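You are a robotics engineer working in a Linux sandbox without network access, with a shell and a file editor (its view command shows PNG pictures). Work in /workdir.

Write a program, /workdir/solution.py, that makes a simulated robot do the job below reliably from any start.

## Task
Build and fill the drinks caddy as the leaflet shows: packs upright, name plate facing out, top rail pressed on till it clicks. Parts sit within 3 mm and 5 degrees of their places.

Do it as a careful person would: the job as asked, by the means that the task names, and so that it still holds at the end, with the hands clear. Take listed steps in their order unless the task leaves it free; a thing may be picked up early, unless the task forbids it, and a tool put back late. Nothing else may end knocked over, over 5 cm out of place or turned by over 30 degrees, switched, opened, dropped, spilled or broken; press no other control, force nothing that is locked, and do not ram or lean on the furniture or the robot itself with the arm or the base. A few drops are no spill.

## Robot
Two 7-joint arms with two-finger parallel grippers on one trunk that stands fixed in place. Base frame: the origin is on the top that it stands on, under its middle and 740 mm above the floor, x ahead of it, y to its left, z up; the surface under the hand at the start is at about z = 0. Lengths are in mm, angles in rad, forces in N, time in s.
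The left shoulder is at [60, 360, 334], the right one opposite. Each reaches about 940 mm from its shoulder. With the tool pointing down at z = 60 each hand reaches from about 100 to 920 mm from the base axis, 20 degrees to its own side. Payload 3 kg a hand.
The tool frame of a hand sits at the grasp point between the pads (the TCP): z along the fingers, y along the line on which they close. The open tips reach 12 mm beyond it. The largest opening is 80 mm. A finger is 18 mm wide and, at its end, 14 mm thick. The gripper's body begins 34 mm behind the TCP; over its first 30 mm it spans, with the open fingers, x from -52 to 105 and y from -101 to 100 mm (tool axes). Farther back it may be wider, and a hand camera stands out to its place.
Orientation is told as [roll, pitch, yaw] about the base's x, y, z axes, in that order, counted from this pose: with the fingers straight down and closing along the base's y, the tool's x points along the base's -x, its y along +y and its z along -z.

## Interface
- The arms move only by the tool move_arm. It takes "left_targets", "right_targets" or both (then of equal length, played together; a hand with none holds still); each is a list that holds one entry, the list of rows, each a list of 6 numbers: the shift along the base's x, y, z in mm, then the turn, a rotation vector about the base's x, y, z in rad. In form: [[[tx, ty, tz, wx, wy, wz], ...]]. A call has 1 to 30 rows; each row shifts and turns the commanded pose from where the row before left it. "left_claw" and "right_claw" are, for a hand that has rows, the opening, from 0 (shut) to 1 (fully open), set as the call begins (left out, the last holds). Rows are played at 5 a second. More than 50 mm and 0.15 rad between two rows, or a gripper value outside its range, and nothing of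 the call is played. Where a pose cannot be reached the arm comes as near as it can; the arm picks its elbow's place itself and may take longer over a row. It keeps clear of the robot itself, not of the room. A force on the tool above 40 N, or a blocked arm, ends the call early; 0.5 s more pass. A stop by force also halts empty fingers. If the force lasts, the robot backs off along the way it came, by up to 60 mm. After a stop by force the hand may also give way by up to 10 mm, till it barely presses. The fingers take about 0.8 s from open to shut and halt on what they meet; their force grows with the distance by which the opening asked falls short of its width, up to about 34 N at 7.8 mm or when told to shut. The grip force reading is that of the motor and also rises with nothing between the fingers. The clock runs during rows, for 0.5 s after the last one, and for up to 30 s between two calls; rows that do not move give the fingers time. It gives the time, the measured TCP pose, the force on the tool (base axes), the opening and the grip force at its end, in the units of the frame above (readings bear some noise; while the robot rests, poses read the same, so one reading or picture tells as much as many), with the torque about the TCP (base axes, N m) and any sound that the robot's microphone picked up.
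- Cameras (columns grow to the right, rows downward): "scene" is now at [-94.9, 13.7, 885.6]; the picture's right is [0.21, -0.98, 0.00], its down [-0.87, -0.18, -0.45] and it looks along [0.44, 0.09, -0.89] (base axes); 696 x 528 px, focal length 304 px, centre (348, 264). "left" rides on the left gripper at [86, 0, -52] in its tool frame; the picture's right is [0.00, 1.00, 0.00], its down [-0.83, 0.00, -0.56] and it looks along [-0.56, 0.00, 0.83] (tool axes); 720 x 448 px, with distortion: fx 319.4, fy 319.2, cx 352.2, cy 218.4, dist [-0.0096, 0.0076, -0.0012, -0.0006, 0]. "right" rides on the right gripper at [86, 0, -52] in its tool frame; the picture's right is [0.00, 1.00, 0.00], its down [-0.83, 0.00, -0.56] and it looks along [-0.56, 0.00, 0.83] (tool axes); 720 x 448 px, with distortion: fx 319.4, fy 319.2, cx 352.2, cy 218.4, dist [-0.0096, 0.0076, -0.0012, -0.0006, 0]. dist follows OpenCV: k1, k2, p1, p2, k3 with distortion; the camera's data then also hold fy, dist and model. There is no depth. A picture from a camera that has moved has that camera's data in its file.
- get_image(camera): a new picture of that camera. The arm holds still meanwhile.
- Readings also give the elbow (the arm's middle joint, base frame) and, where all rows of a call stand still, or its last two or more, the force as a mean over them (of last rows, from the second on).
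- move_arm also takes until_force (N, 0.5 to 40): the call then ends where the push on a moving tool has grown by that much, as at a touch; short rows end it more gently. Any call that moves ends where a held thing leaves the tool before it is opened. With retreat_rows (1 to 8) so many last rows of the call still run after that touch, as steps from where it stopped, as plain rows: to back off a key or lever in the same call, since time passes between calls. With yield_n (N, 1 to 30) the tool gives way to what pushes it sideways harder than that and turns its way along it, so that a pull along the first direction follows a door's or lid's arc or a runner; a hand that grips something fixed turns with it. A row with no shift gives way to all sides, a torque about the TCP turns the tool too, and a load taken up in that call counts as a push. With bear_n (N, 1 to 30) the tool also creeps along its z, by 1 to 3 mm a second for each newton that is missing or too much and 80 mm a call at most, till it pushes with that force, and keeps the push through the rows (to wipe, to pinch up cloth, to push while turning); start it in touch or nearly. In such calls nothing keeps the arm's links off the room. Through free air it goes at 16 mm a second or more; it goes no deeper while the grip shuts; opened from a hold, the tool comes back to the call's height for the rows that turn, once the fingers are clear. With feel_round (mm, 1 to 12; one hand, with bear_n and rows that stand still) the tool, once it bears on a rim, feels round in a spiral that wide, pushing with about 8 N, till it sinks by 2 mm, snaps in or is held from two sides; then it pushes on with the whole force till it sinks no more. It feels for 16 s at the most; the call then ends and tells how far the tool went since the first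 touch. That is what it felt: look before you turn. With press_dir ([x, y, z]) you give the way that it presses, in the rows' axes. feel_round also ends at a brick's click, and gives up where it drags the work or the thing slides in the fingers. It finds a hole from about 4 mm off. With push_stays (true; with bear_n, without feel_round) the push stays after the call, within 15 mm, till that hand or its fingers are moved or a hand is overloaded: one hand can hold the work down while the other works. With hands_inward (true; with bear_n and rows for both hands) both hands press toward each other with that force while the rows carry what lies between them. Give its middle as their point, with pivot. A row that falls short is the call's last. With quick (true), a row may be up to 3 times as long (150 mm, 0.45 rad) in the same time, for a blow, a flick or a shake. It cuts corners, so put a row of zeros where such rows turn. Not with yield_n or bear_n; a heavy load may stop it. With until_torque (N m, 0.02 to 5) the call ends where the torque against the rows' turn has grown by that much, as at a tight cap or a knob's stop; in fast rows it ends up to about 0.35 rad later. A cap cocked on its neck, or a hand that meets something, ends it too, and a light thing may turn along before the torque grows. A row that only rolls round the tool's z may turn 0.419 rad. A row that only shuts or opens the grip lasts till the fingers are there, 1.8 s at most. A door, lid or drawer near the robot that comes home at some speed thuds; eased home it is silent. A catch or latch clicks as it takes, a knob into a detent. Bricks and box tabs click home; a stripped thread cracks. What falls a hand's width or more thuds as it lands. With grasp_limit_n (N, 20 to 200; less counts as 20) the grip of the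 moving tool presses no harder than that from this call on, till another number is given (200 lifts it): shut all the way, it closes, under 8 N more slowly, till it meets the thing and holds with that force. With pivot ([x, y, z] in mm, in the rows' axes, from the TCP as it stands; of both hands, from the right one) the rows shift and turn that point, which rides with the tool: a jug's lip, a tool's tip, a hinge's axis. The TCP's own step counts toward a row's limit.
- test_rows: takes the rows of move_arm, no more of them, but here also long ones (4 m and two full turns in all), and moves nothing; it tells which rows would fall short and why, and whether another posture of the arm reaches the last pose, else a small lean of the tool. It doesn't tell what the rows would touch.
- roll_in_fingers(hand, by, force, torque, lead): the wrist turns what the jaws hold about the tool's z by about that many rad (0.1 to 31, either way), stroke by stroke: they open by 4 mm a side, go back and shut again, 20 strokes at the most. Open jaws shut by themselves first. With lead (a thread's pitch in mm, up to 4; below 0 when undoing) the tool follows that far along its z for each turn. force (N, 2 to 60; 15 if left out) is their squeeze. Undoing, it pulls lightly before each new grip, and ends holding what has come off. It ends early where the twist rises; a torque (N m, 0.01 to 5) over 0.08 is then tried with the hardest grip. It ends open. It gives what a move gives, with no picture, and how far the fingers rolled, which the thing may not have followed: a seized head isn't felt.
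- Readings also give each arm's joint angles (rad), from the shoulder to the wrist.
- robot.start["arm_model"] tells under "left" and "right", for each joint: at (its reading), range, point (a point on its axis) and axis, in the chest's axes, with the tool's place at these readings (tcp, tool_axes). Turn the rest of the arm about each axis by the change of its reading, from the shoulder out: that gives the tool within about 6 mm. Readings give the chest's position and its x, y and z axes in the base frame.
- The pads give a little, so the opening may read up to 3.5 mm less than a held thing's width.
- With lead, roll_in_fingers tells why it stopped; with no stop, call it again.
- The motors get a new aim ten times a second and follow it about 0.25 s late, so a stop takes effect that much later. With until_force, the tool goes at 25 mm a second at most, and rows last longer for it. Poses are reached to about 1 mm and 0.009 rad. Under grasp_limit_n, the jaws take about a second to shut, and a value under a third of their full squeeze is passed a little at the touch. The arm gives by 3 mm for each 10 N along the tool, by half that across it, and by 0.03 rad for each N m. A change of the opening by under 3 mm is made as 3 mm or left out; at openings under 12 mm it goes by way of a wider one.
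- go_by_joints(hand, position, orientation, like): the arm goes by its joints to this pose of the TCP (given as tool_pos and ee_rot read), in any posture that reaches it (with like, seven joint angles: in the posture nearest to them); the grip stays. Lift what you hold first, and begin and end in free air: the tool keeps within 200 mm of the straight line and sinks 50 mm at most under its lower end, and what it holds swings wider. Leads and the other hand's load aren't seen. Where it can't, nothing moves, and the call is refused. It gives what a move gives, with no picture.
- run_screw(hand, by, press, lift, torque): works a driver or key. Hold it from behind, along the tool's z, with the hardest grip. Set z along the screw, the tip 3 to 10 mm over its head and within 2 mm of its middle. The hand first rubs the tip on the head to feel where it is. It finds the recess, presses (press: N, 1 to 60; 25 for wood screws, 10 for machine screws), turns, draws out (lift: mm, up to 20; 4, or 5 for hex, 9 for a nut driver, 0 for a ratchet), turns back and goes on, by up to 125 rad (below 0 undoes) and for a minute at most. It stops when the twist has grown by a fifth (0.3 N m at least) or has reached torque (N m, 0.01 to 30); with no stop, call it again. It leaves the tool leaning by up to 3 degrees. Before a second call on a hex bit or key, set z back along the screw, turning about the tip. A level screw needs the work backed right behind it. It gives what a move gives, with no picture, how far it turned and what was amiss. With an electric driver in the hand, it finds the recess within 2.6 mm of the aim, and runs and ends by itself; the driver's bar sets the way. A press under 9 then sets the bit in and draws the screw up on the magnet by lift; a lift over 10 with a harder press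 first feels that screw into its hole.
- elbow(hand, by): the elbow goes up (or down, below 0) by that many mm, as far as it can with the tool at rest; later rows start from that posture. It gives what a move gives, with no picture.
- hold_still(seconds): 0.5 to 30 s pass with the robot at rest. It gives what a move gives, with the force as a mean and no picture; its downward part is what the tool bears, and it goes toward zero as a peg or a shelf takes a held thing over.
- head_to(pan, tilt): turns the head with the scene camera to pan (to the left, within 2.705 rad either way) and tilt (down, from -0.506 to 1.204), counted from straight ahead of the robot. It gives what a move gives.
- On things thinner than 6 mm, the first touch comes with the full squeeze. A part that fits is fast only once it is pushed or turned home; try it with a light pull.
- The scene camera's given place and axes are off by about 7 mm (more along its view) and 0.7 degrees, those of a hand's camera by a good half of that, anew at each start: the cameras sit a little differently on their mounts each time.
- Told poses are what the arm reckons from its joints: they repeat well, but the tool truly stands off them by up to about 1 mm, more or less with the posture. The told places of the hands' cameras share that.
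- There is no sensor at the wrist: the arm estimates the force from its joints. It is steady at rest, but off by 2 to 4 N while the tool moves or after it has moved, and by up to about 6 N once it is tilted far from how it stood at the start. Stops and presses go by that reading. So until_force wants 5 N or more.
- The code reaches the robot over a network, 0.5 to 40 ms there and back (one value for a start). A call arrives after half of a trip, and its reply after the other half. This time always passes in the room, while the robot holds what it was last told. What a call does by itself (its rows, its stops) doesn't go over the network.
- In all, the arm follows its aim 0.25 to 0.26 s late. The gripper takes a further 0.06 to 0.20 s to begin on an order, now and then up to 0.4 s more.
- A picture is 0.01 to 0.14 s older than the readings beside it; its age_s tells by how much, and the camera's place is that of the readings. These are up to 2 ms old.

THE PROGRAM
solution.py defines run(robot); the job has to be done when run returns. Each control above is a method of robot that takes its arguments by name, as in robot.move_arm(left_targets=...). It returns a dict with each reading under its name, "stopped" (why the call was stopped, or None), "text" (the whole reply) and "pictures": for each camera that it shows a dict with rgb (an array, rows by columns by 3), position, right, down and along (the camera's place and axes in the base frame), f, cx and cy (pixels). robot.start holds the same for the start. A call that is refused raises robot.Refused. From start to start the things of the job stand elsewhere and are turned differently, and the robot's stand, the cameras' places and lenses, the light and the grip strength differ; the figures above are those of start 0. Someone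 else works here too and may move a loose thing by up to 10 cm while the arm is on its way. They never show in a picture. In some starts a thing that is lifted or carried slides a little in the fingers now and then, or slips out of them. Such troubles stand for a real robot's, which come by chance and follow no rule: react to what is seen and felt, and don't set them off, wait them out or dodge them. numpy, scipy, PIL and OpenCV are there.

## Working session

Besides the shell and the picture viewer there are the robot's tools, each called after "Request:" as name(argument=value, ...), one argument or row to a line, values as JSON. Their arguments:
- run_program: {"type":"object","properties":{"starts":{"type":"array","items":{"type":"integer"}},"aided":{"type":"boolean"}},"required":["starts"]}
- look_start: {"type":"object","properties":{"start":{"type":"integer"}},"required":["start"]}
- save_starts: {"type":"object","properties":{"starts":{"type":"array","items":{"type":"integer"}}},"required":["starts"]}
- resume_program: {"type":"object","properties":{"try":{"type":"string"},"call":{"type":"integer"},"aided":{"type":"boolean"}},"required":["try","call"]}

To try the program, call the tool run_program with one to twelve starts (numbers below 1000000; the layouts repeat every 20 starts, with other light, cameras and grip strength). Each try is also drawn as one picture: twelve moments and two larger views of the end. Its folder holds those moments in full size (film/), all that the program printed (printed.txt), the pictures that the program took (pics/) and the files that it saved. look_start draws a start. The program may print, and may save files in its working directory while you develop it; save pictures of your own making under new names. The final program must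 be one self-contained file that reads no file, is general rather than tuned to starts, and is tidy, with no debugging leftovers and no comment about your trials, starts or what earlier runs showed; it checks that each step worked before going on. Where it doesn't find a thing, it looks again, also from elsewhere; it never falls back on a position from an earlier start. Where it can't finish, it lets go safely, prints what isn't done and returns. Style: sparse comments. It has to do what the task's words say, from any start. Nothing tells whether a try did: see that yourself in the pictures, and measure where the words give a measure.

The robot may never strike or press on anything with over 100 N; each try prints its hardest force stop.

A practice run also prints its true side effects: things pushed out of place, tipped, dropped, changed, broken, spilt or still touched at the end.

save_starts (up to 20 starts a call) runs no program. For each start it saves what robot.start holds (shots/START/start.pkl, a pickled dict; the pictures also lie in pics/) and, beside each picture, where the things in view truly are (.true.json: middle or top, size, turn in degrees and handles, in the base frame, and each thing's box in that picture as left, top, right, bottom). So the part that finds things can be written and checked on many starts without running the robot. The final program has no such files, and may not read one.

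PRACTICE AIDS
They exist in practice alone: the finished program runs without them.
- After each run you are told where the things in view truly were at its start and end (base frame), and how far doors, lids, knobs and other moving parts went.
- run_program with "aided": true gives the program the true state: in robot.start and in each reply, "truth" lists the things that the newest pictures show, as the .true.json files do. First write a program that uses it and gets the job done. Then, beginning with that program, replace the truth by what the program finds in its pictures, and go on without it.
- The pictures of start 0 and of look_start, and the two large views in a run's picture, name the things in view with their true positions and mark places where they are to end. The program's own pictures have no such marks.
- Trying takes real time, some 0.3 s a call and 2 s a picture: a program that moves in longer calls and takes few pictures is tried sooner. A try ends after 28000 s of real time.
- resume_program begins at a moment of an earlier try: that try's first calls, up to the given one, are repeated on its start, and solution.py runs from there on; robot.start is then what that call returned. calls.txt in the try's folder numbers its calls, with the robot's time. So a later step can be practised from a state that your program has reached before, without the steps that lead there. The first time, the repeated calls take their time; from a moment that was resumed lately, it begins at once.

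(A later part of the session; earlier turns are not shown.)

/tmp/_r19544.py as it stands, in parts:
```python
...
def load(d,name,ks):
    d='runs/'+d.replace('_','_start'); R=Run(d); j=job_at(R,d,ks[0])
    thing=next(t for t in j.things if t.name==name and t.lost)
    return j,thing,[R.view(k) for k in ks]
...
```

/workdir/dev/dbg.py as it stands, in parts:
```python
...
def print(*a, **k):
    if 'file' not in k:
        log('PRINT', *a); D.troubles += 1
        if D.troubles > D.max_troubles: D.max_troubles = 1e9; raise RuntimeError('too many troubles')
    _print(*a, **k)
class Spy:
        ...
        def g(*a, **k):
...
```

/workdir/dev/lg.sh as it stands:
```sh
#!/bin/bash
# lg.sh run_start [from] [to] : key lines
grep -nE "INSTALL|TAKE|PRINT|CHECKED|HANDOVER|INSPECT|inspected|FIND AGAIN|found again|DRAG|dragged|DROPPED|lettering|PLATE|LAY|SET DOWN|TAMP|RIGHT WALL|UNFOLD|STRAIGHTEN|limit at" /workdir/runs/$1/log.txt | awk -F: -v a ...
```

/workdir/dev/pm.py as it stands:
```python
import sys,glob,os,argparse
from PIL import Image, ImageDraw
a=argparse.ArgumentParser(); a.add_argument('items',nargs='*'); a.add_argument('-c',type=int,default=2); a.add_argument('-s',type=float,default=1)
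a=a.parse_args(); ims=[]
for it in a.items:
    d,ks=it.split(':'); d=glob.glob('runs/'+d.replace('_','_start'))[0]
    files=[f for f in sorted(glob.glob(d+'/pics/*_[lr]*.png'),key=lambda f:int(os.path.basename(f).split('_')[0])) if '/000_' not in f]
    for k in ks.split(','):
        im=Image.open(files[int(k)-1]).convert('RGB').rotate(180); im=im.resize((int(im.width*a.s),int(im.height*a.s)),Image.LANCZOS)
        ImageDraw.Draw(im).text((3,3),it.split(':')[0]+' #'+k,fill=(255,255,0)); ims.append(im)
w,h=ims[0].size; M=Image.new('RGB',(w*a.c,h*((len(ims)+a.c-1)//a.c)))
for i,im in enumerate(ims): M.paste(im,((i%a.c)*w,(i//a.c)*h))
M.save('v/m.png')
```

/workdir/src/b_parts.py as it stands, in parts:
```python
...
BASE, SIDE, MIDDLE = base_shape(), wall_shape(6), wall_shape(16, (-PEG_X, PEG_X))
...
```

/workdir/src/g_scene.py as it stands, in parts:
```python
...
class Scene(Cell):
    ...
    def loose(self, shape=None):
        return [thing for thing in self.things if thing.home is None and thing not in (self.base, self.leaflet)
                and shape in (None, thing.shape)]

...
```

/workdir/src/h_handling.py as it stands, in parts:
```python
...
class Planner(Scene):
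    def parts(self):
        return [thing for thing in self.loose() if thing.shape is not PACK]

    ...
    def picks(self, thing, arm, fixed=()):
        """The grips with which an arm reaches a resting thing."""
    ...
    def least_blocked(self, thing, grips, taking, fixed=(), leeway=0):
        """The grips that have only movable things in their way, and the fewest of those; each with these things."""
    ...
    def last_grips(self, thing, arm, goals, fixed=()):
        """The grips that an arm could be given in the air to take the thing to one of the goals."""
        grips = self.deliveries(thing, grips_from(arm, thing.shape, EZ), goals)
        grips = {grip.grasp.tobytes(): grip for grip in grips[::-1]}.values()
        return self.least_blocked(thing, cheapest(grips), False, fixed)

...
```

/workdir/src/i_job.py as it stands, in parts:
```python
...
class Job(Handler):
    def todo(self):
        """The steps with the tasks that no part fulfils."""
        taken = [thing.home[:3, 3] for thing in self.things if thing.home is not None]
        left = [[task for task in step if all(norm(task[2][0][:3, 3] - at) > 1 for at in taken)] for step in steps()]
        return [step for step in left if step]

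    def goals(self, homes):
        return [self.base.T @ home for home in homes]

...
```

```bash
cd /workdir && for s in 147 144; do echo "=== $s"; grep -E "DROPPED|DRAG|dragged|STROKE|found again|PRINT|TAKE|SET DOWN|LAY|STOP|HANDOVER" runs/031_start$s/log.txt | grep -v -E "touch|lay where no" | awk -v s=$s '{split($1,a,"["); if((s==147 && a[2]>=288)||(s==144 && a[2]>150)) print}' | cut -c1-190 | head -62; done
```

```text
=== 147
[288 822s r2754] dragged [17.97  1.11  0.    0.    0.    0.  ]
[300 834s r2846] found again [276.1 234.4  26.2  90.1   0.  -87.9] truth thick middle wall [242.0, 233.0, 26.0] d=[0.1 0.1 0.2] yaw 92.0 tilt 90 lost: []
[300 834s r2855] DRAG middle wall [276.1 234.4  26.2  90.1   0.  -87.9]
[300 834s r2867] STROKE left on base [ -48.6   10.    47.6 -180.   -34.4  -91.3] [-119.97    2.71    0.  ]
[305 884s r2941] dragged [ -4.4  119.92   0.     0.     0.     0.  ]
[319 898s r3081] found again [273.5 303.5  26.6  90.6   0.1 -86.6] truth thick middle wall [239.0, 301.0, 26.0] d=[0.5 0.5 0.2] yaw 93.0 tilt 90 lost: []
[319 898s r3095] DRAG middle wall [273.5 303.5  26.6  90.6   0.1 -86.6]
[319 898s r3109] STROKE left on base [-117.5   11.6   48.3  180.   -34.4  -90. ] [-120.     -0.02    0.  ]
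[324 946s r3183] dragged [ -7.11 119.79  -0.06  -0.16   0.63  -0.  ]
[336 957s r3283] found again [270.6 347.6  25.2  90.7  -2.9 -85.9] truth thick middle wall [237.0, 345.0, 25.0] d=[-0.3  0.1 -0.2] yaw 94.0 tilt 90 lost: []
[336 957s r3287] TAKE middle wall left [270.6 347.6  25.2  90.7  -2.9 -85.9] grasp [-118.    13.4   25.    82.     3.2   21.6] w 55.78464832812387 cost 18.5 goal None
[343 995s r3337] TAKE middle wall left [270.5 347.1  24.8  90.7  -3.  -85.9] grasp [-118.    13.4   25.   -82.    -3.2 -158.4] w 55.78464832812387 cost 25.7 goal None
[350 1008s r3364] TAKE middle wall left [271.  347.1  24.4  90.4  -3.  -86. ] grasp [-118.    13.4   25.    82.     3.2   21.6] w 55.78464832812387 cost 33.5 goal None
[357 1022s r3394] TAKE middle wall left [270.4 347.3  24.7  90.4  -3.  -85.9] grasp [-118.    13.4   25.   -82.    -3.2 -158.4] w 55.78464832812387 cost 37.7 goal None
[364 1035s r3427] TAKE middle wall left [271.2 346.5  24.3  90.2  -3.  -86.1] grasp [-118.    13.4   25.    82.     3.2   21.6] w 55.78464832812387 cost 45.5 goal None
[371 1049s r3455] TAKE middle wall left [270.6 347.3  24.5  90.2  -3.  -85.9] grasp [-118.    13.4   25.   -82.    -3.2 -158.4] w 55.78464832812387 cost 49.7 goal None
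[378 1063s r3485] TAKE middle wall left [270.9 346.2  23.9  90.   -3.  -86.1] grasp [-118.    13.4   25.    82.     3.2   21.6] w 55.78464832812387 cost 57.5 goal None
[385 1076s r3512] DRAG middle wall [270.5 347.2  24.7  90.   -3.  -85.9]
[385 1076s r3520] STROKE left on base [-161.    11.2   46.8  180.   -34.4  -44.3] [-119.99   -1.56    0.  ]
[390 1105s r3567] dragged [ -8.66 119.69   1.8    3.02   0.24  -0.  ]
[404 1119s r3675] found again [266.8 379.4  23.8 -90.6   2.5  94.6] truth thick middle wall [233.0, 376.0, 24.0] d=[-0.1  0.6 -0.5] yaw 95.0 tilt 90 lost: []
[404 1119s r3680] TAKE middle wall left [266.8 379.4  23.8 -90.6   2.5  94.6] grasp [ 118.   -11.6   27.    90.     0.  -158.2] w 54.0 cost 30.1 goal None
[411 1159s r3738] TAKE middle wall left [266.4 379.3  23.4 -90.6   2.4  94.5] grasp [118.  -15.2  27.  -90.    0.   21.8] w 54.0 cost 34.3 goal None
[417 1174s r3762] HANDOVER from left middle wall [117.6 -15.5  27.  -90.    0.   21.7]
[429 1212s r3872] HANDOVER from left middle wall [118.6 -15.3  27.3 -90.9   0.5  25.8]
[445 1251s r3998] STROKE left on base [ 28.   52.2  75.4 180.   11.5  45. ] [ -0.   -11.22   0.  ]
[462 1284s r4101] STROKE left on base [  28.   -52.    75.5 -180.   -21.8 -135. ] [-0.   11.05  0.  ]
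[504 1393s r4387] DROPPED (tipped) wall [  0. -41.  10.   0.   0.   0.]
[504 1393s r4387] TAKE divider right [ 223.3 -191.5   10.2    0.    -0.    91.9] grasp [ 23.    0.   41.5 180.  -21.8 180. ] w 6.0 cost 3.3 goal [241.2 185.1  17.1   0.    0.    3.3]
[520 1430s r4463] STROKE left on base [  28.   -52.    75.5 -180.   -21.8 -135. ] [-0.   11.01  0.  ]
[550 1489s r4641] TAKE divider right [218.6 -51.8  10.4   0.    0.   92. ] grasp [ 23.    0.   41.5 180.  -11.5 180. ] w 6.0 cost 1.3 goal [244.6 128.5  17.4   0.    0.    3.4]
[568 1537s r4737] TAKE divider right [ 269.2 -189.9   10.3   -0.     0.1   92. ] grasp [-23.    0.   41.5 180.  -11.5 180. ] w 6.0 cost 3.0 goal [248.2  73.   17.5   0.    0.    3.4]
[587 1584s r4837] TAKE chai right [373.7 -80.6   9.8  -0.1   0.1  91.9] grasp [  0.    0.   72.  180.  -11.5 180. ] w 25.3 cost 0.2 goal [ 615. -200.    0.    0.    0.   90.]
[593 1598s r4858] SET DOWN chai
[599 1607s r4884] TAKE divider left [310.5 -48.8  10.6   0.   -0.   91.9] grasp [-23.    0.   41.5 180.  -21.8  -0. ] w 6.0 cost 4.4 goal [ 235.2  297.    17.7    0.     0.  -176.6]
[618 1647s r4980] TAKE mint right [350.6 -18.2  10.2  -0.   -0.    9. ] grasp [  0.   0.  72. 180.   0.  -0.] w 25.3 cost 1.1 goal [ 615. -400.    0.    0.    0.  180.]
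[630 1678s r5020] SET DOWN mint
[636 1690s r5044] TAKE divider left [264.5 -50.2  10.3   0.   -0.1  91.8] grasp [ 23.    0.   41.5 180.  -21.8 180. ] w 6.0 cost 5.5 goal [239.1 240.3  17.8   0.    0.    3.3]
[652 1721s r5082] DROPPED divider 10 of 19 [310.9 110.4 191.8  -6.7   1.1  15. ] on base [ 77.8  64.3 192.   -6.7   1.1 101.7]
[652 1721s r5082] PRINT Trying again: test drop
[669 1752s r5157] found again [409.5 119.    3.6 -91.5  -0.1  43.5] truth dark divider [394.0, 135.0, 3.0] d=[-0.3  0.7 -0.1] yaw -47.0 tilt 90 lost: []
[669 1752s r5159] TAKE divider right [409.5 119.    3.6 -91.5  -0.1  43.5] grasp [  23.   -12.6   23.    90.     0.  -168.5] w 46.0 cost 9.3 goal None
[678 1795s r5214] HANDOVER from right divider [  23.   -12.2   23.    90.     0.  -168.5]
[705 1852s r5346] TAKE berry right [ 410.2 -276.4   12.8   90.1   -0.1   -1.3] grasp [  0.   10.6  73.  180.   44.2  90. ] w 45.3 cost 6.1 goal [260.8 268.8  17.8   0.    0.  -86.7]
[728 1906s r5456] TAKE coffee right [ 490.4 -137.8   23.  -101.5   89.9  -78.7] grasp [-11.6   0.   25.  180.   78.5 180. ] w 25.3 cost 6.3 goal None
[736 1926s r5485] HANDOVER from right coffee [-11.6   0.   25.5 180.   78.6 180. ]
[758 1971s r5598] TAKE chai right [ 615.2 -199.9   -0.1   -0.    -0.2   90.3] grasp [  0.    0.   72.  180.   11.5 180. ] w 25.3 cost 2.4 goal [267.3 157.5  18.    0.    0.   93.3]
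[777 2010s r5675] TAKE malt right [448.5 -15.9  10.2  -0.1  -0.   66.1] grasp [  0.   0.  77. 180.   0. 180.] w 25.3 cost 0.8 goal [269.  102.3  17.9   0.    0.   93.3]
[794 2039s r5738] TAKE orange left [451.9 -85.9   9.8  -0.    0.2 149.4] grasp [   0.     0.    72.  -180.   -34.4  -90. ] w 45.3 cost 4.3 goal [213.6 267.5  17.7   0.    0.  -86.8]
[811 2081s r5822] TAKE cocoa left [ 376.  -152.3    9.8   -0.1   -0.    92. ] grasp [  0.    0.   72.  180.  -34.4  -0. ] w 25.3 cost 1.9 goal [217.5 211.   17.7   0.    0.   93.2]
[827 2108s r5887] TAKE lemon right [ 492.1 -251.6   12.6   90.    -0.    70.3] grasp [ 0.  10.6 41.  90.  90.   0. ] w 45.3 cost 8.7 goal None
[836 2130s r5920] HANDOVER from right lemon [  0.   11.3  40.5 180.   89.8  90. ]
[850 2161s r6000] SET DOWN lemon
=== 144
[160 396s r1037] TAKE long side left [264.4 468.3  22.  -89.9   0.   82.7] grasp [  28.    -6.6   27.    90.     0.  -158.2] w 54.0 cost 9.3 goal None
[166 414s r1057] HANDOVER from left long side [  28.1   -6.8   27.    90.     0.  -158.2]
[196 495s r1239] TAKE middle wall left [373.7 485.    9.6  -0.2  -0.   90. ] grasp [  0.    0.   44.  180.  -11.5 180. ] w 16.0 cost 2.6 goal [328.1 180.8   9.4   0.    0.  -50.1]
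[227 589s r1464] DROPPED (tipped) wall [  0.  41.  10.   0.   0. 180.]
[227 589s r1464] TAKE divider right [ 226.  -194.7   10.     0.     0.    89.9] grasp [ 23.    0.   41.5 180.  -21.8 180. ] w 6.0 cost 2.6 goal [328.6 181.2  18.1   0.    0.   39.9]
[241 621s r1514] DROPPED divider 10 of 15 [313.3  77.3 159.7  -0.3  -1.3  55. ] on base [-69.8  78.5 159.6  -0.3  -1.3 -74.9]
[241 621s r1514] PRINT Trying again: test drop
[251 638s r1574] found again [ 263.6  -18.3   53.1 -160.3   -0.4   99. ] truth dark divider [256.0, -20.0, 32.0] d=[-0.1  0.6 -0.5] yaw 9.0 tilt 159 lost: []
[251 638s r1628] TAKE divider right [226.1 -54.8  10.    0.   -0.1  90. ] grasp [ 23.    0.   41.5 180.  -11.5 180. ] w 6.0 cost 1.6 goal [328.1 181.3  18.2   0.    0.   39.8]
[258 684s r1686]     move_arm r 26 {} p [540.5, -584.3, 265.5] F [0.6, 0.1, -0.4] w 0.0 gf 29.2 STOP in row 21 (right hand): the held thing left the tool heard: thud
[258 684s r1686] PRINT Trying again: it slipped out of the fingers
[270 703s r1793] found again [ 591.  -560.8    3.2  -89.6    0.2 -160.3] truth dark divider [599.0, -582.0, 3.0] d=[-0.2 -0.4  0.3] yaw 60.0 tilt 90 lost: []
[270 703s r1865] TAKE divider right [ 591.  -560.8    3.2  -89.6    0.2 -160.3] grasp [ 23.  -12.6  23.  -90.    0.   11.5] w 46.0 cost 9.5 goal None
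[276 744s r1919] HANDOVER from right divider [ 23.  -12.9  23.  -90.    0.   11.2]
[293 788s r2030] STROKE right on base [-28.   29.8  75.4 180.  -11.5  90. ] [ 0.   11.24  0.  ]
[325 860s r2262] TAKE divider right [ 271.9 -194.7   10.1    0.1   -0.    89.9] grasp [ 23.    0.   41.5 180.  -11.5 180. ] w 6.0 cost 2.5 goal [328.9 180.8  17.6   0.    0.   39.9]
[345 926s r2438] TAKE chai right [380.3 -88.7   9.8  -0.2  -0.   90.3] grasp [  0.    0.   72.  180.  -11.5 180. ] w 25.3 cost 0.2 goal [ 568. -350.    0.    0.    0.    0.]
[351 960s r2476] SET DOWN chai
[357 972s r2510] TAKE divider left [318.1 -54.9  10.4  -0.   -0.1  90. ] grasp [-23.    0.   41.5 180.  -21.8  -0. ] w 6.0 cost 5.1 goal [ 256.4  267.6   17.8    0.     0.  -140.1]
[376 1012s r2602] TAKE divider right [272.1 -54.9  10.3   0.1  -0.   90. ] grasp [-23.    0.   41.5 180.   34.4 180. ] w 6.0 cost 11.9 goal [ 401.1   95.7   17.7    0.     0.  -140. ]
[387 1036s r2642] DRAG divider [265.5 -54.7   9.6  -0.1   0.   90.5]
[387 1036s r2645] STROKE right on base [-139.9  200.6   68.5 -180.   -11.5   50.5] [-22.89 -27.78   0.  ]
[391 1052s r2673] dragged [35.94  0.34  0.37  0.    0.14 -0.  ]
[401 1066s r2754] found again [ 303.2  -19.3   40.7 -130.    -0.3   86.9] truth dark divider [286.0, -18.0, 26.0] d=[-0.4 -0.2 -0. ] yaw -3.0 tilt 128 lost: ['divider', 'mint']
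[411 1102s r2824] found again [309.1 -54.8  10.1   0.1  -0.1  87.1] truth dark divider [305.0, -54.0, 34.0] d=[ 4.1 -0.8 -0.9] yaw -3.0 tilt 11 lost: ['mint']
[421 1134s r2909] found again [410.  -20.6   9.8  -0.1  -0.1 -91.8] truth mint drink pack [410.0, -20.0, 51.0] d=[ 0.  -0.5 -0.2] yaw -92.0 tilt 0 lost: ['malt']
[431 1168s r2978] found again [475.9 -23.6   9.8  -0.1   0.1  87.6] truth orange drink pack [488.0, -84.0, 51.0] d=[-12.2  60.5  -0.2] yaw 171.0 tilt 0 lost: ['orange']
[441 1200s r3060] found again [510.9 -87.9  69.4 149.4  87.6 -38.9] truth orange drink pack [488.0, -84.0, 51.0] d=[-17.6   2.   17. ] yaw 171.0 tilt 0 lost: []
[441 1200s r3079] DRAG divider [309.1 -54.8  10.1   0.1  -0.1  87.1]
[441 1200s r3081] STROKE right on base [-168.1  167.2   69.  -180.   -11.5   92.1] [-12.26 -13.18   0.  ]
[445 1242s r3137] dragged [18.01 -0.95  8.37 -0.11 -0.09 -0.  ]
[467 1305s r3376] found again [308.3 -54.5   9.9   0.    0.   86.8] truth dark divider [305.0, -54.0, 33.0] d=[ 3.3 -0.5 -0.1] yaw -3.0 tilt 9 lost: []
[467 1305s r3383] DRAG divider [308.3 -54.5   9.9   0.    0.   86.8]
[467 1305s r3386] STROKE right on base [-167.4  167.6   68.8  180.   -11.5   91.8] [-24.65 -26.24   0.  ]
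[471 1346s r3439] dragged [35.95 -1.99  0.08  0.02 -0.01  0.  ]
[481 1362s r3513] found again [305.  -53.8   9.9   4.8  -0.1  86.9] truth dark divider [305.0, -54.0, 33.0] d=[ 1.9  0.  -0.2] yaw -3.0 tilt 9 lost: []
[481 1362s r3519] DRAG divider [305.  -53.8   9.9   4.8  -0.1  86.9]
[481 1362s r3519] STROKE right on base [-166.   168.4   68.8  180.   -11.5   91.9] [-43.8   41.01   0.  ]
[485 1407s r3586] dragged [ -1.3  -60.07   0.12  -0.4   -4.82   0.  ]
[507 1469s r3804] found again [302.8 -77.4   9.4   5.2   0.7  88.4] truth dark divider [304.0, -77.0, 33.0] d=[ 0.8 -0.2 -0.7] yaw -2.0 tilt 9 lost: ['divider']
[517 1515s r3913] found again [ 301.5  -29.9   41.  -130.8   -0.3   88.1] truth dark divider [284.0, -29.0, 27.0] d=[ 0.1 -0.2 -1.1] yaw -2.0 tilt 129 lost: []
[517 1515s r3922] TAKE divider right [302.8 -77.4   9.4   5.2   0.7  88.4] grasp [-23.    0.   41.5 180.  -11.5 180. ] w 6.0 cost 1.1 goal [401.1  95.7  17.7   0.    0.   40. ]
[525 1554s r3980] PRINT Trying again: it may have slid in the fingers
[545 1599s r4099] DRAG divider [ 301.5  -29.9   41.  -130.8   -0.3   88.1]
[545 1599s r4101] STROKE right on base [-133.5  168.8   42.4  180.   -11.5   93.3] [-44.8   39.92   0.  ]
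[549 1617s r4130] dragged [  3.56 -60.12 -19.49   1.12  40.83   0.  ]
[563 1636s r4183] found again [ 308.9  -51.1   28.1 -110.9    0.2   92.1] truth dark divider [288.0, -52.0, 20.0] d=[-0.6  0.1 -0.1] yaw 1.0 tilt 108 lost: []
[563 1636s r4186] DRAG divider [ 308.9  -51.1   28.1 -110.9    0.2   92.1]
[563 1636s r4187] STROKE right on base [-153.1  180.8   35.7  180.   -11.5   97.3] [32.99 42.75  0.  ]
[567 1675s r4238] dragged [-52.45  -1.94  -6.64  -0.55  20.87  -0.  ]
[579 1692s r4293] found again [309.2 -51.6  27.6 107.7   0.  -89.3] truth dark divider [288.0, -52.0, 20.0] d=[-0.7  0.2  0.6] yaw 1.0 tilt 109 lost: []
[579 1692s r4296] TAKE divider right [309.2 -51.6  27.6 107.7   0.  -89.3] grasp [-23.    9.   21.6  81.6   1.7  11.3] w 46.380098379899536 cost 15.5 goal None
[585 1725s r4338] HANDOVER from right divider [-22.4   9.5  21.6  81.6   1.7  11.3]
[586 1728s r4344]     move_arm r 27 {} p [285.9, -29.6, 140.3] F [-1.3, -1.3, -1.0] w 14.7 gf 0.0 STOP in row 4 (right hand): the held thing left the tool heard: thud
[586 1728s r4344] PRINT Trying again: it slipped out of the fingers
[600 1749s r4399] found again [ 247.7  -59.4   26.4 -102.2    0.1  -88.7] truth dark divider [270.0, -59.0, 21.0] d=[0.2 0.1 0.5] yaw 1.0 tilt 110 lost: []
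[600 1749s r4400] DRAG divider [ 247.7  -59.4   26.4 -102.2    0.1  -88.7]
[600 1749s r4401] STROKE right on base [-147.4  198.4   37.1  180.   -11.5   96.6] [-47.01  37.29   0.  ]
[604 1786s r4453] dragged [  1.4  -59.98   0.     0.     0.     0.  ]
[616 1805s r4506] found again [ 249.9  -94.5   26.9 -103.3    0.5  -88.2] truth dark divider [272.0, -94.0, 20.0] d=[0.2 0.3 1.6] yaw 2.0 tilt 109 lost: []
[616 1805s r4508] TAKE divider right [ 249.9  -94.5   26.9 -103.3    0.5  -88.2] grasp [ 23.  -12.6  23.  -90.    0.   11.5] w 46.0 cost 9.6 goal None
[623 1838s r4552] TAKE divider right [ 250.1  -94.3   26.  -103.4    0.4  -88.3] grasp [  23.    -9.    21.6   82.     3.2 -158.4] w 46.380098379899536 cost 14.8 goal None
```

View /workdir/runs/031_start140/film.png

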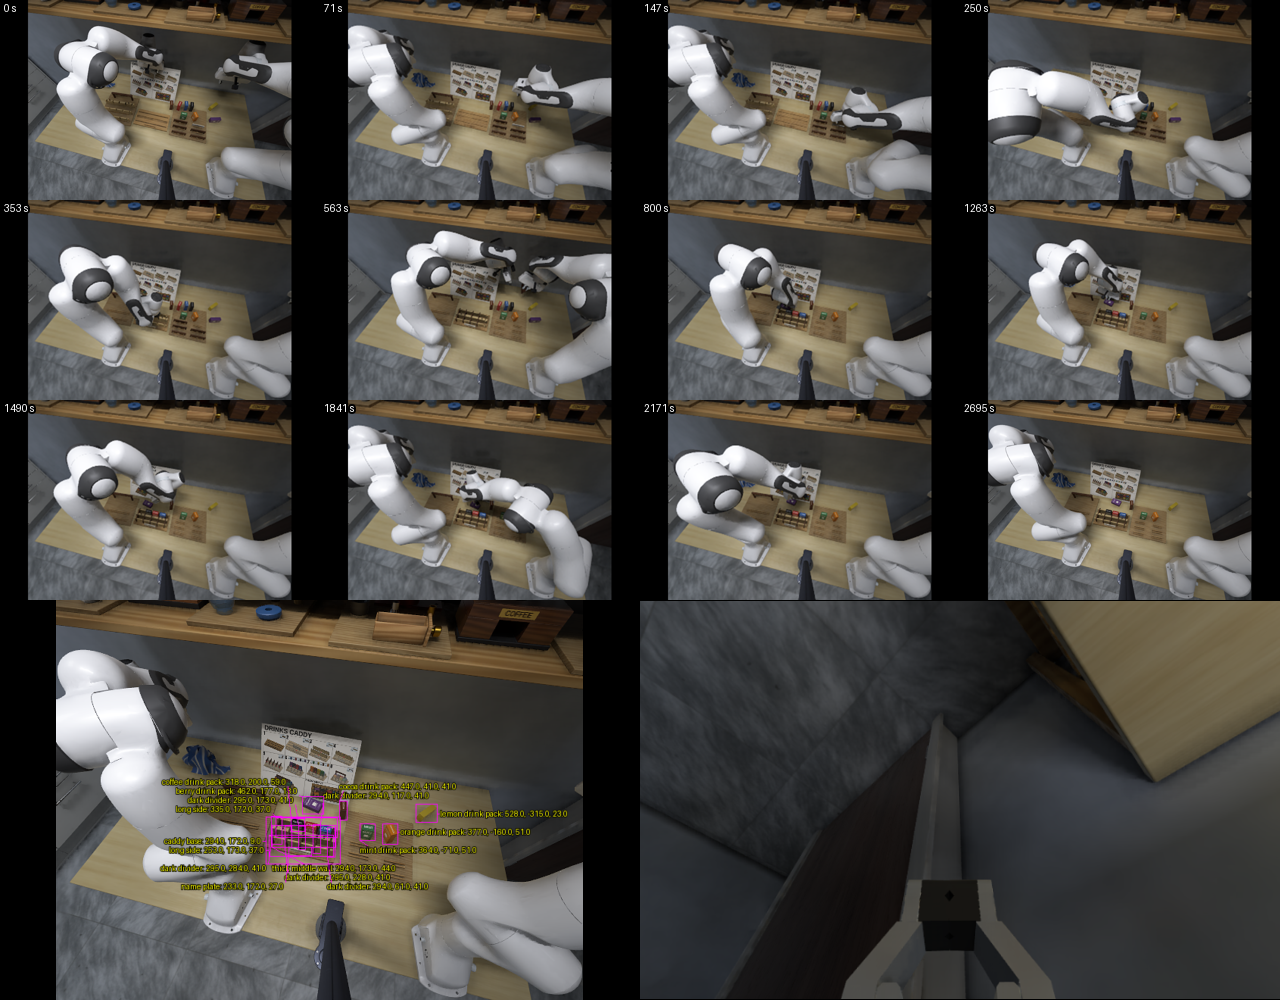

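```bash
cd /workdir && cat dev/case.py; ls runs/031_start148/state_* runs/031_start147/state_* runs/031_start140/state_* runs/031_start144/state_* | sed 's/.*start//' | tr '\n' ' '; echo; dev/lg.sh 031_start147 336 344 | cut -c1-210 | grep -v "lag "; grep -E "found (top rail|middle|long|base|leaflet)" runs/031_start148/log.txt; grep -E "found again" runs/031_start148/log.txt | tail -4 | cut -c1-150; ls runs/031_start148/o0[7-9]*again*
```

```text
import re,time
def job_at(R,d,k):
    j=Job(FR(int(d.split('start')[1])%20)); j.robot.w=5
    th0=R.things(min(k for k in R.V if len(R.V[k]['things'])>=19))
    j.things=[Thing(a,sh,T) for a,sh,T,_,_ in th0]; j.outlines=j.trays(); j.racks=[Thing('rack',RACKS[t.shape],t.T) for t in j.things if t.shape in RACKS]
    for t,(_,_,T,home,lost) in zip(j.things,R.things(k)): t.T,t.lost,t.home=T,lost,home
    j.base=[t for t in j.things if t.shape is BASE][0]; j.leaflet=[t for t in j.things if t.shape is LEAFLET][0]
    j.parked={'left','right'}
    return j
def cases(run):
    for d in sorted(glob.glob('runs/%s_start*'%run)):
        if not os.path.exists(d+'/views.pkl'): continue
        try: R=Run(d)
        except Exception: continue
        L=open(d+'/log.txt').read().split('\n')
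        for i,l in enumerate(L):
            m=re.search(r'^\[(\d+) .*FIND AGAIN (.*) \[([^\]]*)\]',l)
            if not m or m[2]=='base': continue
            ks=[k for k in R.V if R.V[k]['call']>int(m[1])][:5]
            if len(ks)<5: continue
            end=next((x for x in L[i+1:] if 'found again' in x or 'FIND AGAIN' in x),'')
            yield d,R,m[2],np.array([float(x) for x in m[3].split()])[:3],ks,end.split('found again')[-1][:50] if 'found again' in end else 'NOT FOUND'
def load(d,name,ks):
    d='runs/'+d.replace('_','_start'); R=Run(d); j=job_at(R,d,ks[0])
    thing=next(t for t in j.things if t.name==name and t.lost)
    return j,thing,[R.view(k) for k in ks]
140/state_0055.pkl 140/state_0091.pkl 140/state_0119.pkl 140/state_0141.pkl 140/state_0162.pkl 140/state_0183.pkl 140/state_0203.pkl 140/state_0218.pkl 140/state_0236.pkl 140/state_0264.pkl 140/state_0289.pkl 140/state_0303.pkl 140/state_0319.pkl 140/state_0333.pkl 140/state_0375.pkl 140/state_0418.pkl 140/state_0459.pkl 140/state_0496.pkl 140/state_0531.pkl 140/state_0574.pkl 140/state_0613.pkl 140/state_0655.pkl 140/state_0698.pkl 140/state_0744.pkl 140/state_0778.pkl 140/state_0825.pkl 144/state_0055.pkl 144/state_0108.pkl 144/state_0130.pkl 144/state_0160.pkl 144/state_0196.pkl 144/state_0221.pkl 144/state_0251.pkl 144/state_0270.pkl 144/state_0325.pkl 144/state_0345.pkl 144/state_0376.pkl 144/state_0441.pkl 144/state_0467.pkl 144/state_0481.pkl 144/state_0517.pkl 144/state_0545.pkl 144/state_0563.pkl 144/state_0579.pkl 144/state_0600.pkl 144/state_0616.pkl 144/state_0744.pkl 144/state_0809.pkl 144/state_0827.pkl 144/state_0867.pkl 147/state_0053.pkl 147/state_0078.pkl 147/state_0100.pkl 147/state_0124.pkl 147/state_0150.pkl 147/state_0174.pkl 147/state_0199.pkl 147/state_0224.pkl 147/state_0244.pkl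 147/state_0264.pkl 147/state_0284.pkl 147/state_0300.pkl 147/state_0319.pkl 147/state_0336.pkl 147/state_0404.pkl 147/state_0494.pkl 147/state_0550.pkl 147/state_0568.pkl 147/state_0587.pkl 147/state_0618.pkl 147/state_0669.pkl 147/state_0705.pkl 147/state_0728.pkl 147/state_0758.pkl 147/state_0777.pkl 147/state_0794.pkl 147/state_0811.pkl 147/state_0827.pkl 148/state_0052.pkl 148/state_0091.pkl 148/state_0113.pkl 148/state_0133.pkl 148/state_0157.pkl 148/state_0195.pkl 148/state_0218.pkl 148/state_0236.pkl 148/state_0251.pkl 148/state_0269.pkl 148/state_0285.pkl 148/state_0303.pkl 148/state_0326.pkl 148/state_0341.pkl 148/state_0362.pkl 148/state_0381.pkl 148/state_0395.pkl 148/state_0412.pkl 
[52 99s r379] found base [257.8 195.4   0.    0.   -0.1 178.1]
[52 99s r379] found long side [232.6 507.1   9.9   0.1   0.   90.3]
[52 99s r379] found long side [297.7 507.5   9.7   0.1  -0.1  90.3]
[52 99s r379] found middle wall [367.9 507.9   9.7  -0.   -0.   90.4]
[52 99s r379] found top rail [437.5 508.3  10.3   0.3   0.1  90.4]
[52 99s r379] found leaflet [496.  189.9   5.  -29.9  -0.  -90.7]
[362 1040s r3436] found again [386.3 418.6  17.8 -89.9   0.1  52.8] truth thick middle wall [359.0, 439.0, 18.0] d=[ 0.2  0.1 -0.1] yaw -127.0 tilt 90
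[381 1108s r3648] found again [349.3 371.1  17.9 -89.8   0.1  52.2] truth thick middle wall [322.0, 392.0, 18.0] d=[ 0.4 -0.1  0.1] yaw -128.0 tilt 90
[395 1165s r3831] found again [344.9 376.5  17.4 -89.4  -0.2  51.8] truth thick middle wall [318.0, 397.0, 18.0] d=[ 0.2  0.5 -0.3] yaw -128.0 tilt 90
[412 1232s r4019] found again [ 396.2  395.3   17.4   89.3   -0.2 -127.6] truth thick middle wall [369.0, 416.0, 18.0] d=[ 0.3  0.1 -0.2] yaw -128.0 t
runs/031_start148/o073_again_middlewall.jpg
runs/031_start148/o078_again_middlewall.jpg
runs/031_start148/o083_again_middlewall.jpg
runs/031_start148/o088_again_middlewall.jpg
runs/031_start148/o093_again_middlewall.jpg
runs/031_start148/o098_again_middlewall.jpg
```

```bash
cd /workdir && cat > dev/st.py <<'E'
import pickle, time
SHAPES = {k: v for k, v in list(globals().items()) if isinstance(v, Shape)}
class Unpk(pickle.Unpickler):
    def persistent_load(s, k): return None if k in ('robot', 'view') else SHAPES[k]
    def find_class(s, m, n): return (lambda name: globals()[name]) if n == 'eval' else super().find_class(m, n)
def state(s, call, run='031'): return Unpk(open('runs/%s_start%d/state_%04d.pkl' % (run, s, call), 'rb')).load()
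def P(T): return np.r_[T[:3, 3], np.degrees(Rotation.from_matrix(T[:3, :3]).as_euler('xyz'))].round(1) if T is not None else None
np.set_printoptions(precision=2, suppress=True, linewidth=200)
def homes_of(j, t): return [k[2] for step in j.todo() for k in step if k[0] == t.name][0]
E
cat > /tmp/t.py <<'E'
for call in (303, 362, 412):
    j = state(148, call); w = j.loose(MIDDLE)[0]; goals = j.goals(homes_of(j, w)); print(call, P(w.T), [(t.name, P(t.home)) for t in j.things if t.tipped])
    for arm in j.arms.values():
        t0=time.time(); pk = j.picks(w, arm, j.parts()); lb = j.least_blocked(w, pk, True, j.parts()); last = j.last_grips(w, arm, goals, j.parts())
        print(' ', arm.side, 'picks', len(pk), 'unblocked', len(lb), 'last', len(last), [(P(g.grasp).tolist(), round(g.cost, 1)) for g, _ in lb[:2]], round(time.time()-t0,1))
E
cat dev/r.sh; dev/r.sh dev/st.py /tmp/t.py; awk '{split($1,a,"["); if(a[2]>=337 && a[2]<=344) print}' runs/031_start147/log.txt | grep -v "lag " | cut -c1-200
```

```text
#!/bin/bash
cd /workdir; cat src/[a-y]_*.py dev/dv.py "$@" > /tmp/_r$$.py; python3 /tmp/_r$$.py; rm /tmp/_r$$.py
303 [ 363.8  361.7   17.5   89.2   -0.1 -131.2] [('long side', array([  0. , -41. ,  10. , -11.8,   0. ,   0. ])), ('name plate', array([  0. , -61. ,  10. , -10.4,   0. ,   0. ]))]
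  left picks 29 unblocked 29 last 0 [([0.0, 11.6, 27.0, 90.0, 0.0, 21.8], np.float64(1.3)), ([0.0, 11.6, 27.0, 90.0, 0.0, 11.5], np.float64(1.7))] 1.5
  right picks 1 unblocked 1 last 0 [([28.0, 9.1, 24.2, 73.1, 3.4, 11.0], np.float64(12.4))] 1.0
362 [386.3 418.6  17.8 -89.9   0.1  52.8] [('long side', array([  0. , -41. ,  10. , -11.8,   0. ,   0. ])), ('name plate', array([  0. , -61. ,  10. , -10.4,   0. ,   0. ]))]
  left picks 19 unblocked 19 last 0 [([0.0, -11.6, 27.0, -90.0, 0.0, -21.8], np.float64(2.7)), ([-28.0, -17.6, 27.0, 90.0, 0.0, -168.5], np.float64(2.9))] 1.2
  right picks 0 unblocked 0 last 0 [] 0.8
412 [ 396.2  395.3   17.4   89.3   -0.2 -127.6] [('long side', array([  0. , -41. ,  10. , -11.8,   0. ,   0. ])), ('name plate', array([  0. , -61. ,  10. , -10.4,   0. ,   0. ]))]
  left picks 24 unblocked 24 last 0 [([28.0, 15.2, 27.0, 90.0, 0.0, 21.8], np.float64(2.3)), ([0.0, 15.2, 27.0, -90.0, 0.0, 158.2], np.float64(2.5))] 0.9
  right picks 1 unblocked 1 last 0 [([56.0, 9.1, 24.2, 72.8, 0.0, 0.0], np.float64(10.1))] 0.7
[337 990s r3321]     move_arm l 5 {'left_claw': 0.85} p [243.0, 464.7, 72.2] F [-1.2, 0.2, 1.1] w 68.0 gf 0.1  stops so far: 4, the hardest at 40 N
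[338 990s r3324] spot middle wall pic 87 True sup 0.89 [270.6 347.3  24.8  90.7  -3.  -85.9] moved [-0.   -0.31 -0.44 -0.04 -0.   -0.02] truth thick middle wall [237.0, 345.0, 25.0] d=[-0.3 -0.2 -0.6]
[338 990s r3324] close on middle wall left [270.6 347.3  24.8  90.7  -3.  -85.9] grasp [-118.    13.4   25.    82.     3.2   21.6] truth thick middle wall [237.0, 345.0, 25.0] d=[-0.3 -0.2 -0.6] yaw 9
[339 992s r3327]     move_arm l 4 {'until_force': 10} p [239.1, 464.7, 43.9] F [0.3, 2.0, 0.2] w 68.0 gf 0.1  stops so far: 4, the hardest at 40 N
[340 993s r3330]     move_arm l 4 {'until_force': 10} p [238.7, 464.8, 39.5] F [-0.8, 3.1, 0.3] w 68.0 gf 0.1 STOP in row 3 (left hand): touch stops so far: 4, the hardest at 40 N
[341 994s r3331]     move_arm l 1 {} p [238.8, 464.9, 40.7] F [0.0, 2.9, 0.0] w 68.0 gf 0.1  stops so far: 4, the hardest at 40 N
[342 995s r3333]     move_arm l 4 {} p [243.5, 464.5, 79.4] F [-0.4, 1.0, 0.0] w 68.0 gf 0.1  stops so far: 4, the hardest at 40 N
[342 995s r3333] closed False [ 28.    0.   43.6 180.  -11.4 180. ]
[343 995s r3335] spot middle wall pic 88 True sup 0.86 [270.5 347.1  24.8  90.7  -3.  -85.9] moved [-0.09 -0.12  0.02 -0.02  0.01 -0.  ] truth thick middle wall [237.0, 345.0, 25.0] d=[-0.4 -0.3 -0.6]
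[343 995s r3335] taken False
[343 995s r3337] TAKE middle wall left [270.5 347.1  24.8  90.7  -3.  -85.9] grasp [-118.    13.4   25.   -82.    -3.2 -158.4] w 55.78464832812387 cost 25.7 goal None
[344 1003s r3349]     move_arm l 26 {'left_claw': 0.76} p [242.1, 463.3, 72.4] F [0.0, 1.5, 0.2] w 60.9 gf 0.0  stops so far: 4, the hardest at 40 N
```

```bash
cd /workdir && python3 dev/pm.py 031_147:86,87,88,93 && awk '{split($1,a,"["); if(a[2]>=344 && a[2]<=417) print}' runs/031_start147/log.txt | grep -E "touch|closed|close on" | cut -c1-150 | head -30
```

```text
[345 1003s r3350] close on middle wall left [270.9 346.5  24.5  90.5  -3.  -86.1] grasp [-118.    13.4   25.   -82.    -3.2 -158.4] truth thick middle
[347 1006s r3357]     move_arm l 4 {'until_force': 10} p [238.4, 462.9, 39.7] F [0.6, 2.5, 4.1] w 60.9 gf 0.1 STOP in row 4 (left hand): touch stops s
[349 1008s r3361] closed False [ 28.    0.   43.6 180.  -11.4 180. ]
[352 1016s r3378] close on middle wall left [270.6 347.   24.6  90.4  -3.  -85.9] grasp [-118.    13.4   25.    82.     3.2   21.6] truth thick middle
[354 1020s r3384]     move_arm l 4 {'until_force': 10} p [238.4, 464.7, 39.5] F [-1.4, 2.3, 4.4] w 60.9 gf 0.1 STOP in row 3 (left hand): touch stops 
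[356 1022s r3388] closed False [ 28.    0.   43.6 180.  -11.4 180. ]
[359 1030s r3409] close on middle wall left [270.9 346.6  24.4  90.3  -3.  -86. ] grasp [-118.    13.4   25.   -82.    -3.2 -158.4] truth thick middle
[361 1033s r3414]     move_arm l 4 {'until_force': 10} p [238.0, 463.4, 39.8] F [-0.6, 1.6, 1.5] w 60.9 gf 0.0 STOP in row 4 (left hand): touch stops 
[363 1035s r3419] closed False [ 28.    0.   43.6 180.  -11.4 180. ]
[366 1044s r3442] close on middle wall left [270.6 347.2  24.5  90.2  -3.  -85.9] grasp [-118.    13.4   25.    82.     3.2   21.6] truth thick middle
[368 1047s r3447]     move_arm l 3 {'until_force': 10} p [240.3, 465.1, 39.8] F [-0.1, 2.4, 2.2] w 60.9 gf 0.1 STOP in row 3 (left hand): touch stops 
[370 1049s r3451] closed False [ 28.    0.   43.6 180.  -11.4 180. ]
[373 1057s r3469] close on middle wall left [270.9 346.4  24.3  90.1  -3.  -86.1] grasp [-118.    13.4   25.   -82.    -3.2 -158.4] truth thick middle
[375 1061s r3475]     move_arm l 4 {'until_force': 10} p [238.7, 464.3, 39.8] F [0.8, 1.1, 0.2] w 60.9 gf 0.7 STOP in row 3 (left hand): touch stops s
[377 1063s r3481] closed False [ 28.    0.   43.6 180.  -11.4 180. ]
[380 1071s r3497] close on middle wall left [270.5 347.3  24.5  90.   -3.  -85.9] grasp [-118.    13.4   25.    82.     3.2   21.6] truth thick middle
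[382 1074s r3503]     move_arm l 4 {'until_force': 10} p [240.2, 465.7, 39.5] F [0.9, 1.2, 2.7] w 60.9 gf 0.4 STOP in row 3 (left hand): touch stops s
[384 1076s r3507] closed False [ 28.    0.   43.6 180.  -11.4 180. ]
[387 1092s r3542]     move_arm l 11 {'until_force': 7} p [243.9, 345.6, 48.3] F [0.1, 0.5, 4.3] w 0.0 gf 27.0 STOP in row 9 (left hand): touch stops s
[406 1153s r3719] close on middle wall left [266.5 379.2  23.4 -90.6   2.4  94.6] grasp [ 118.   -11.6   27.    90.     0.  -158.2] truth thick middle
[408 1157s r3724]     move_arm l 4 {'until_force': 10} p [230.6, 496.3, 33.2] F [-1.2, 2.6, 1.6] w 65.7 gf 0.4 STOP in row 4 (left hand): touch stops 
[410 1159s r3729] closed False [ 28.    0.   43.6 180.  -11.4 180. ]
[413 1168s r3751] close on middle wall left [267.3 378.2  23.1 -90.4   2.5  94.4] grasp [118.  -15.2  27.  -90.    0.   21.8] truth thick middle wall 
[416 1173s r3759] closed True [117.6 -15.5  27.  -90.    0.   21.7]
```

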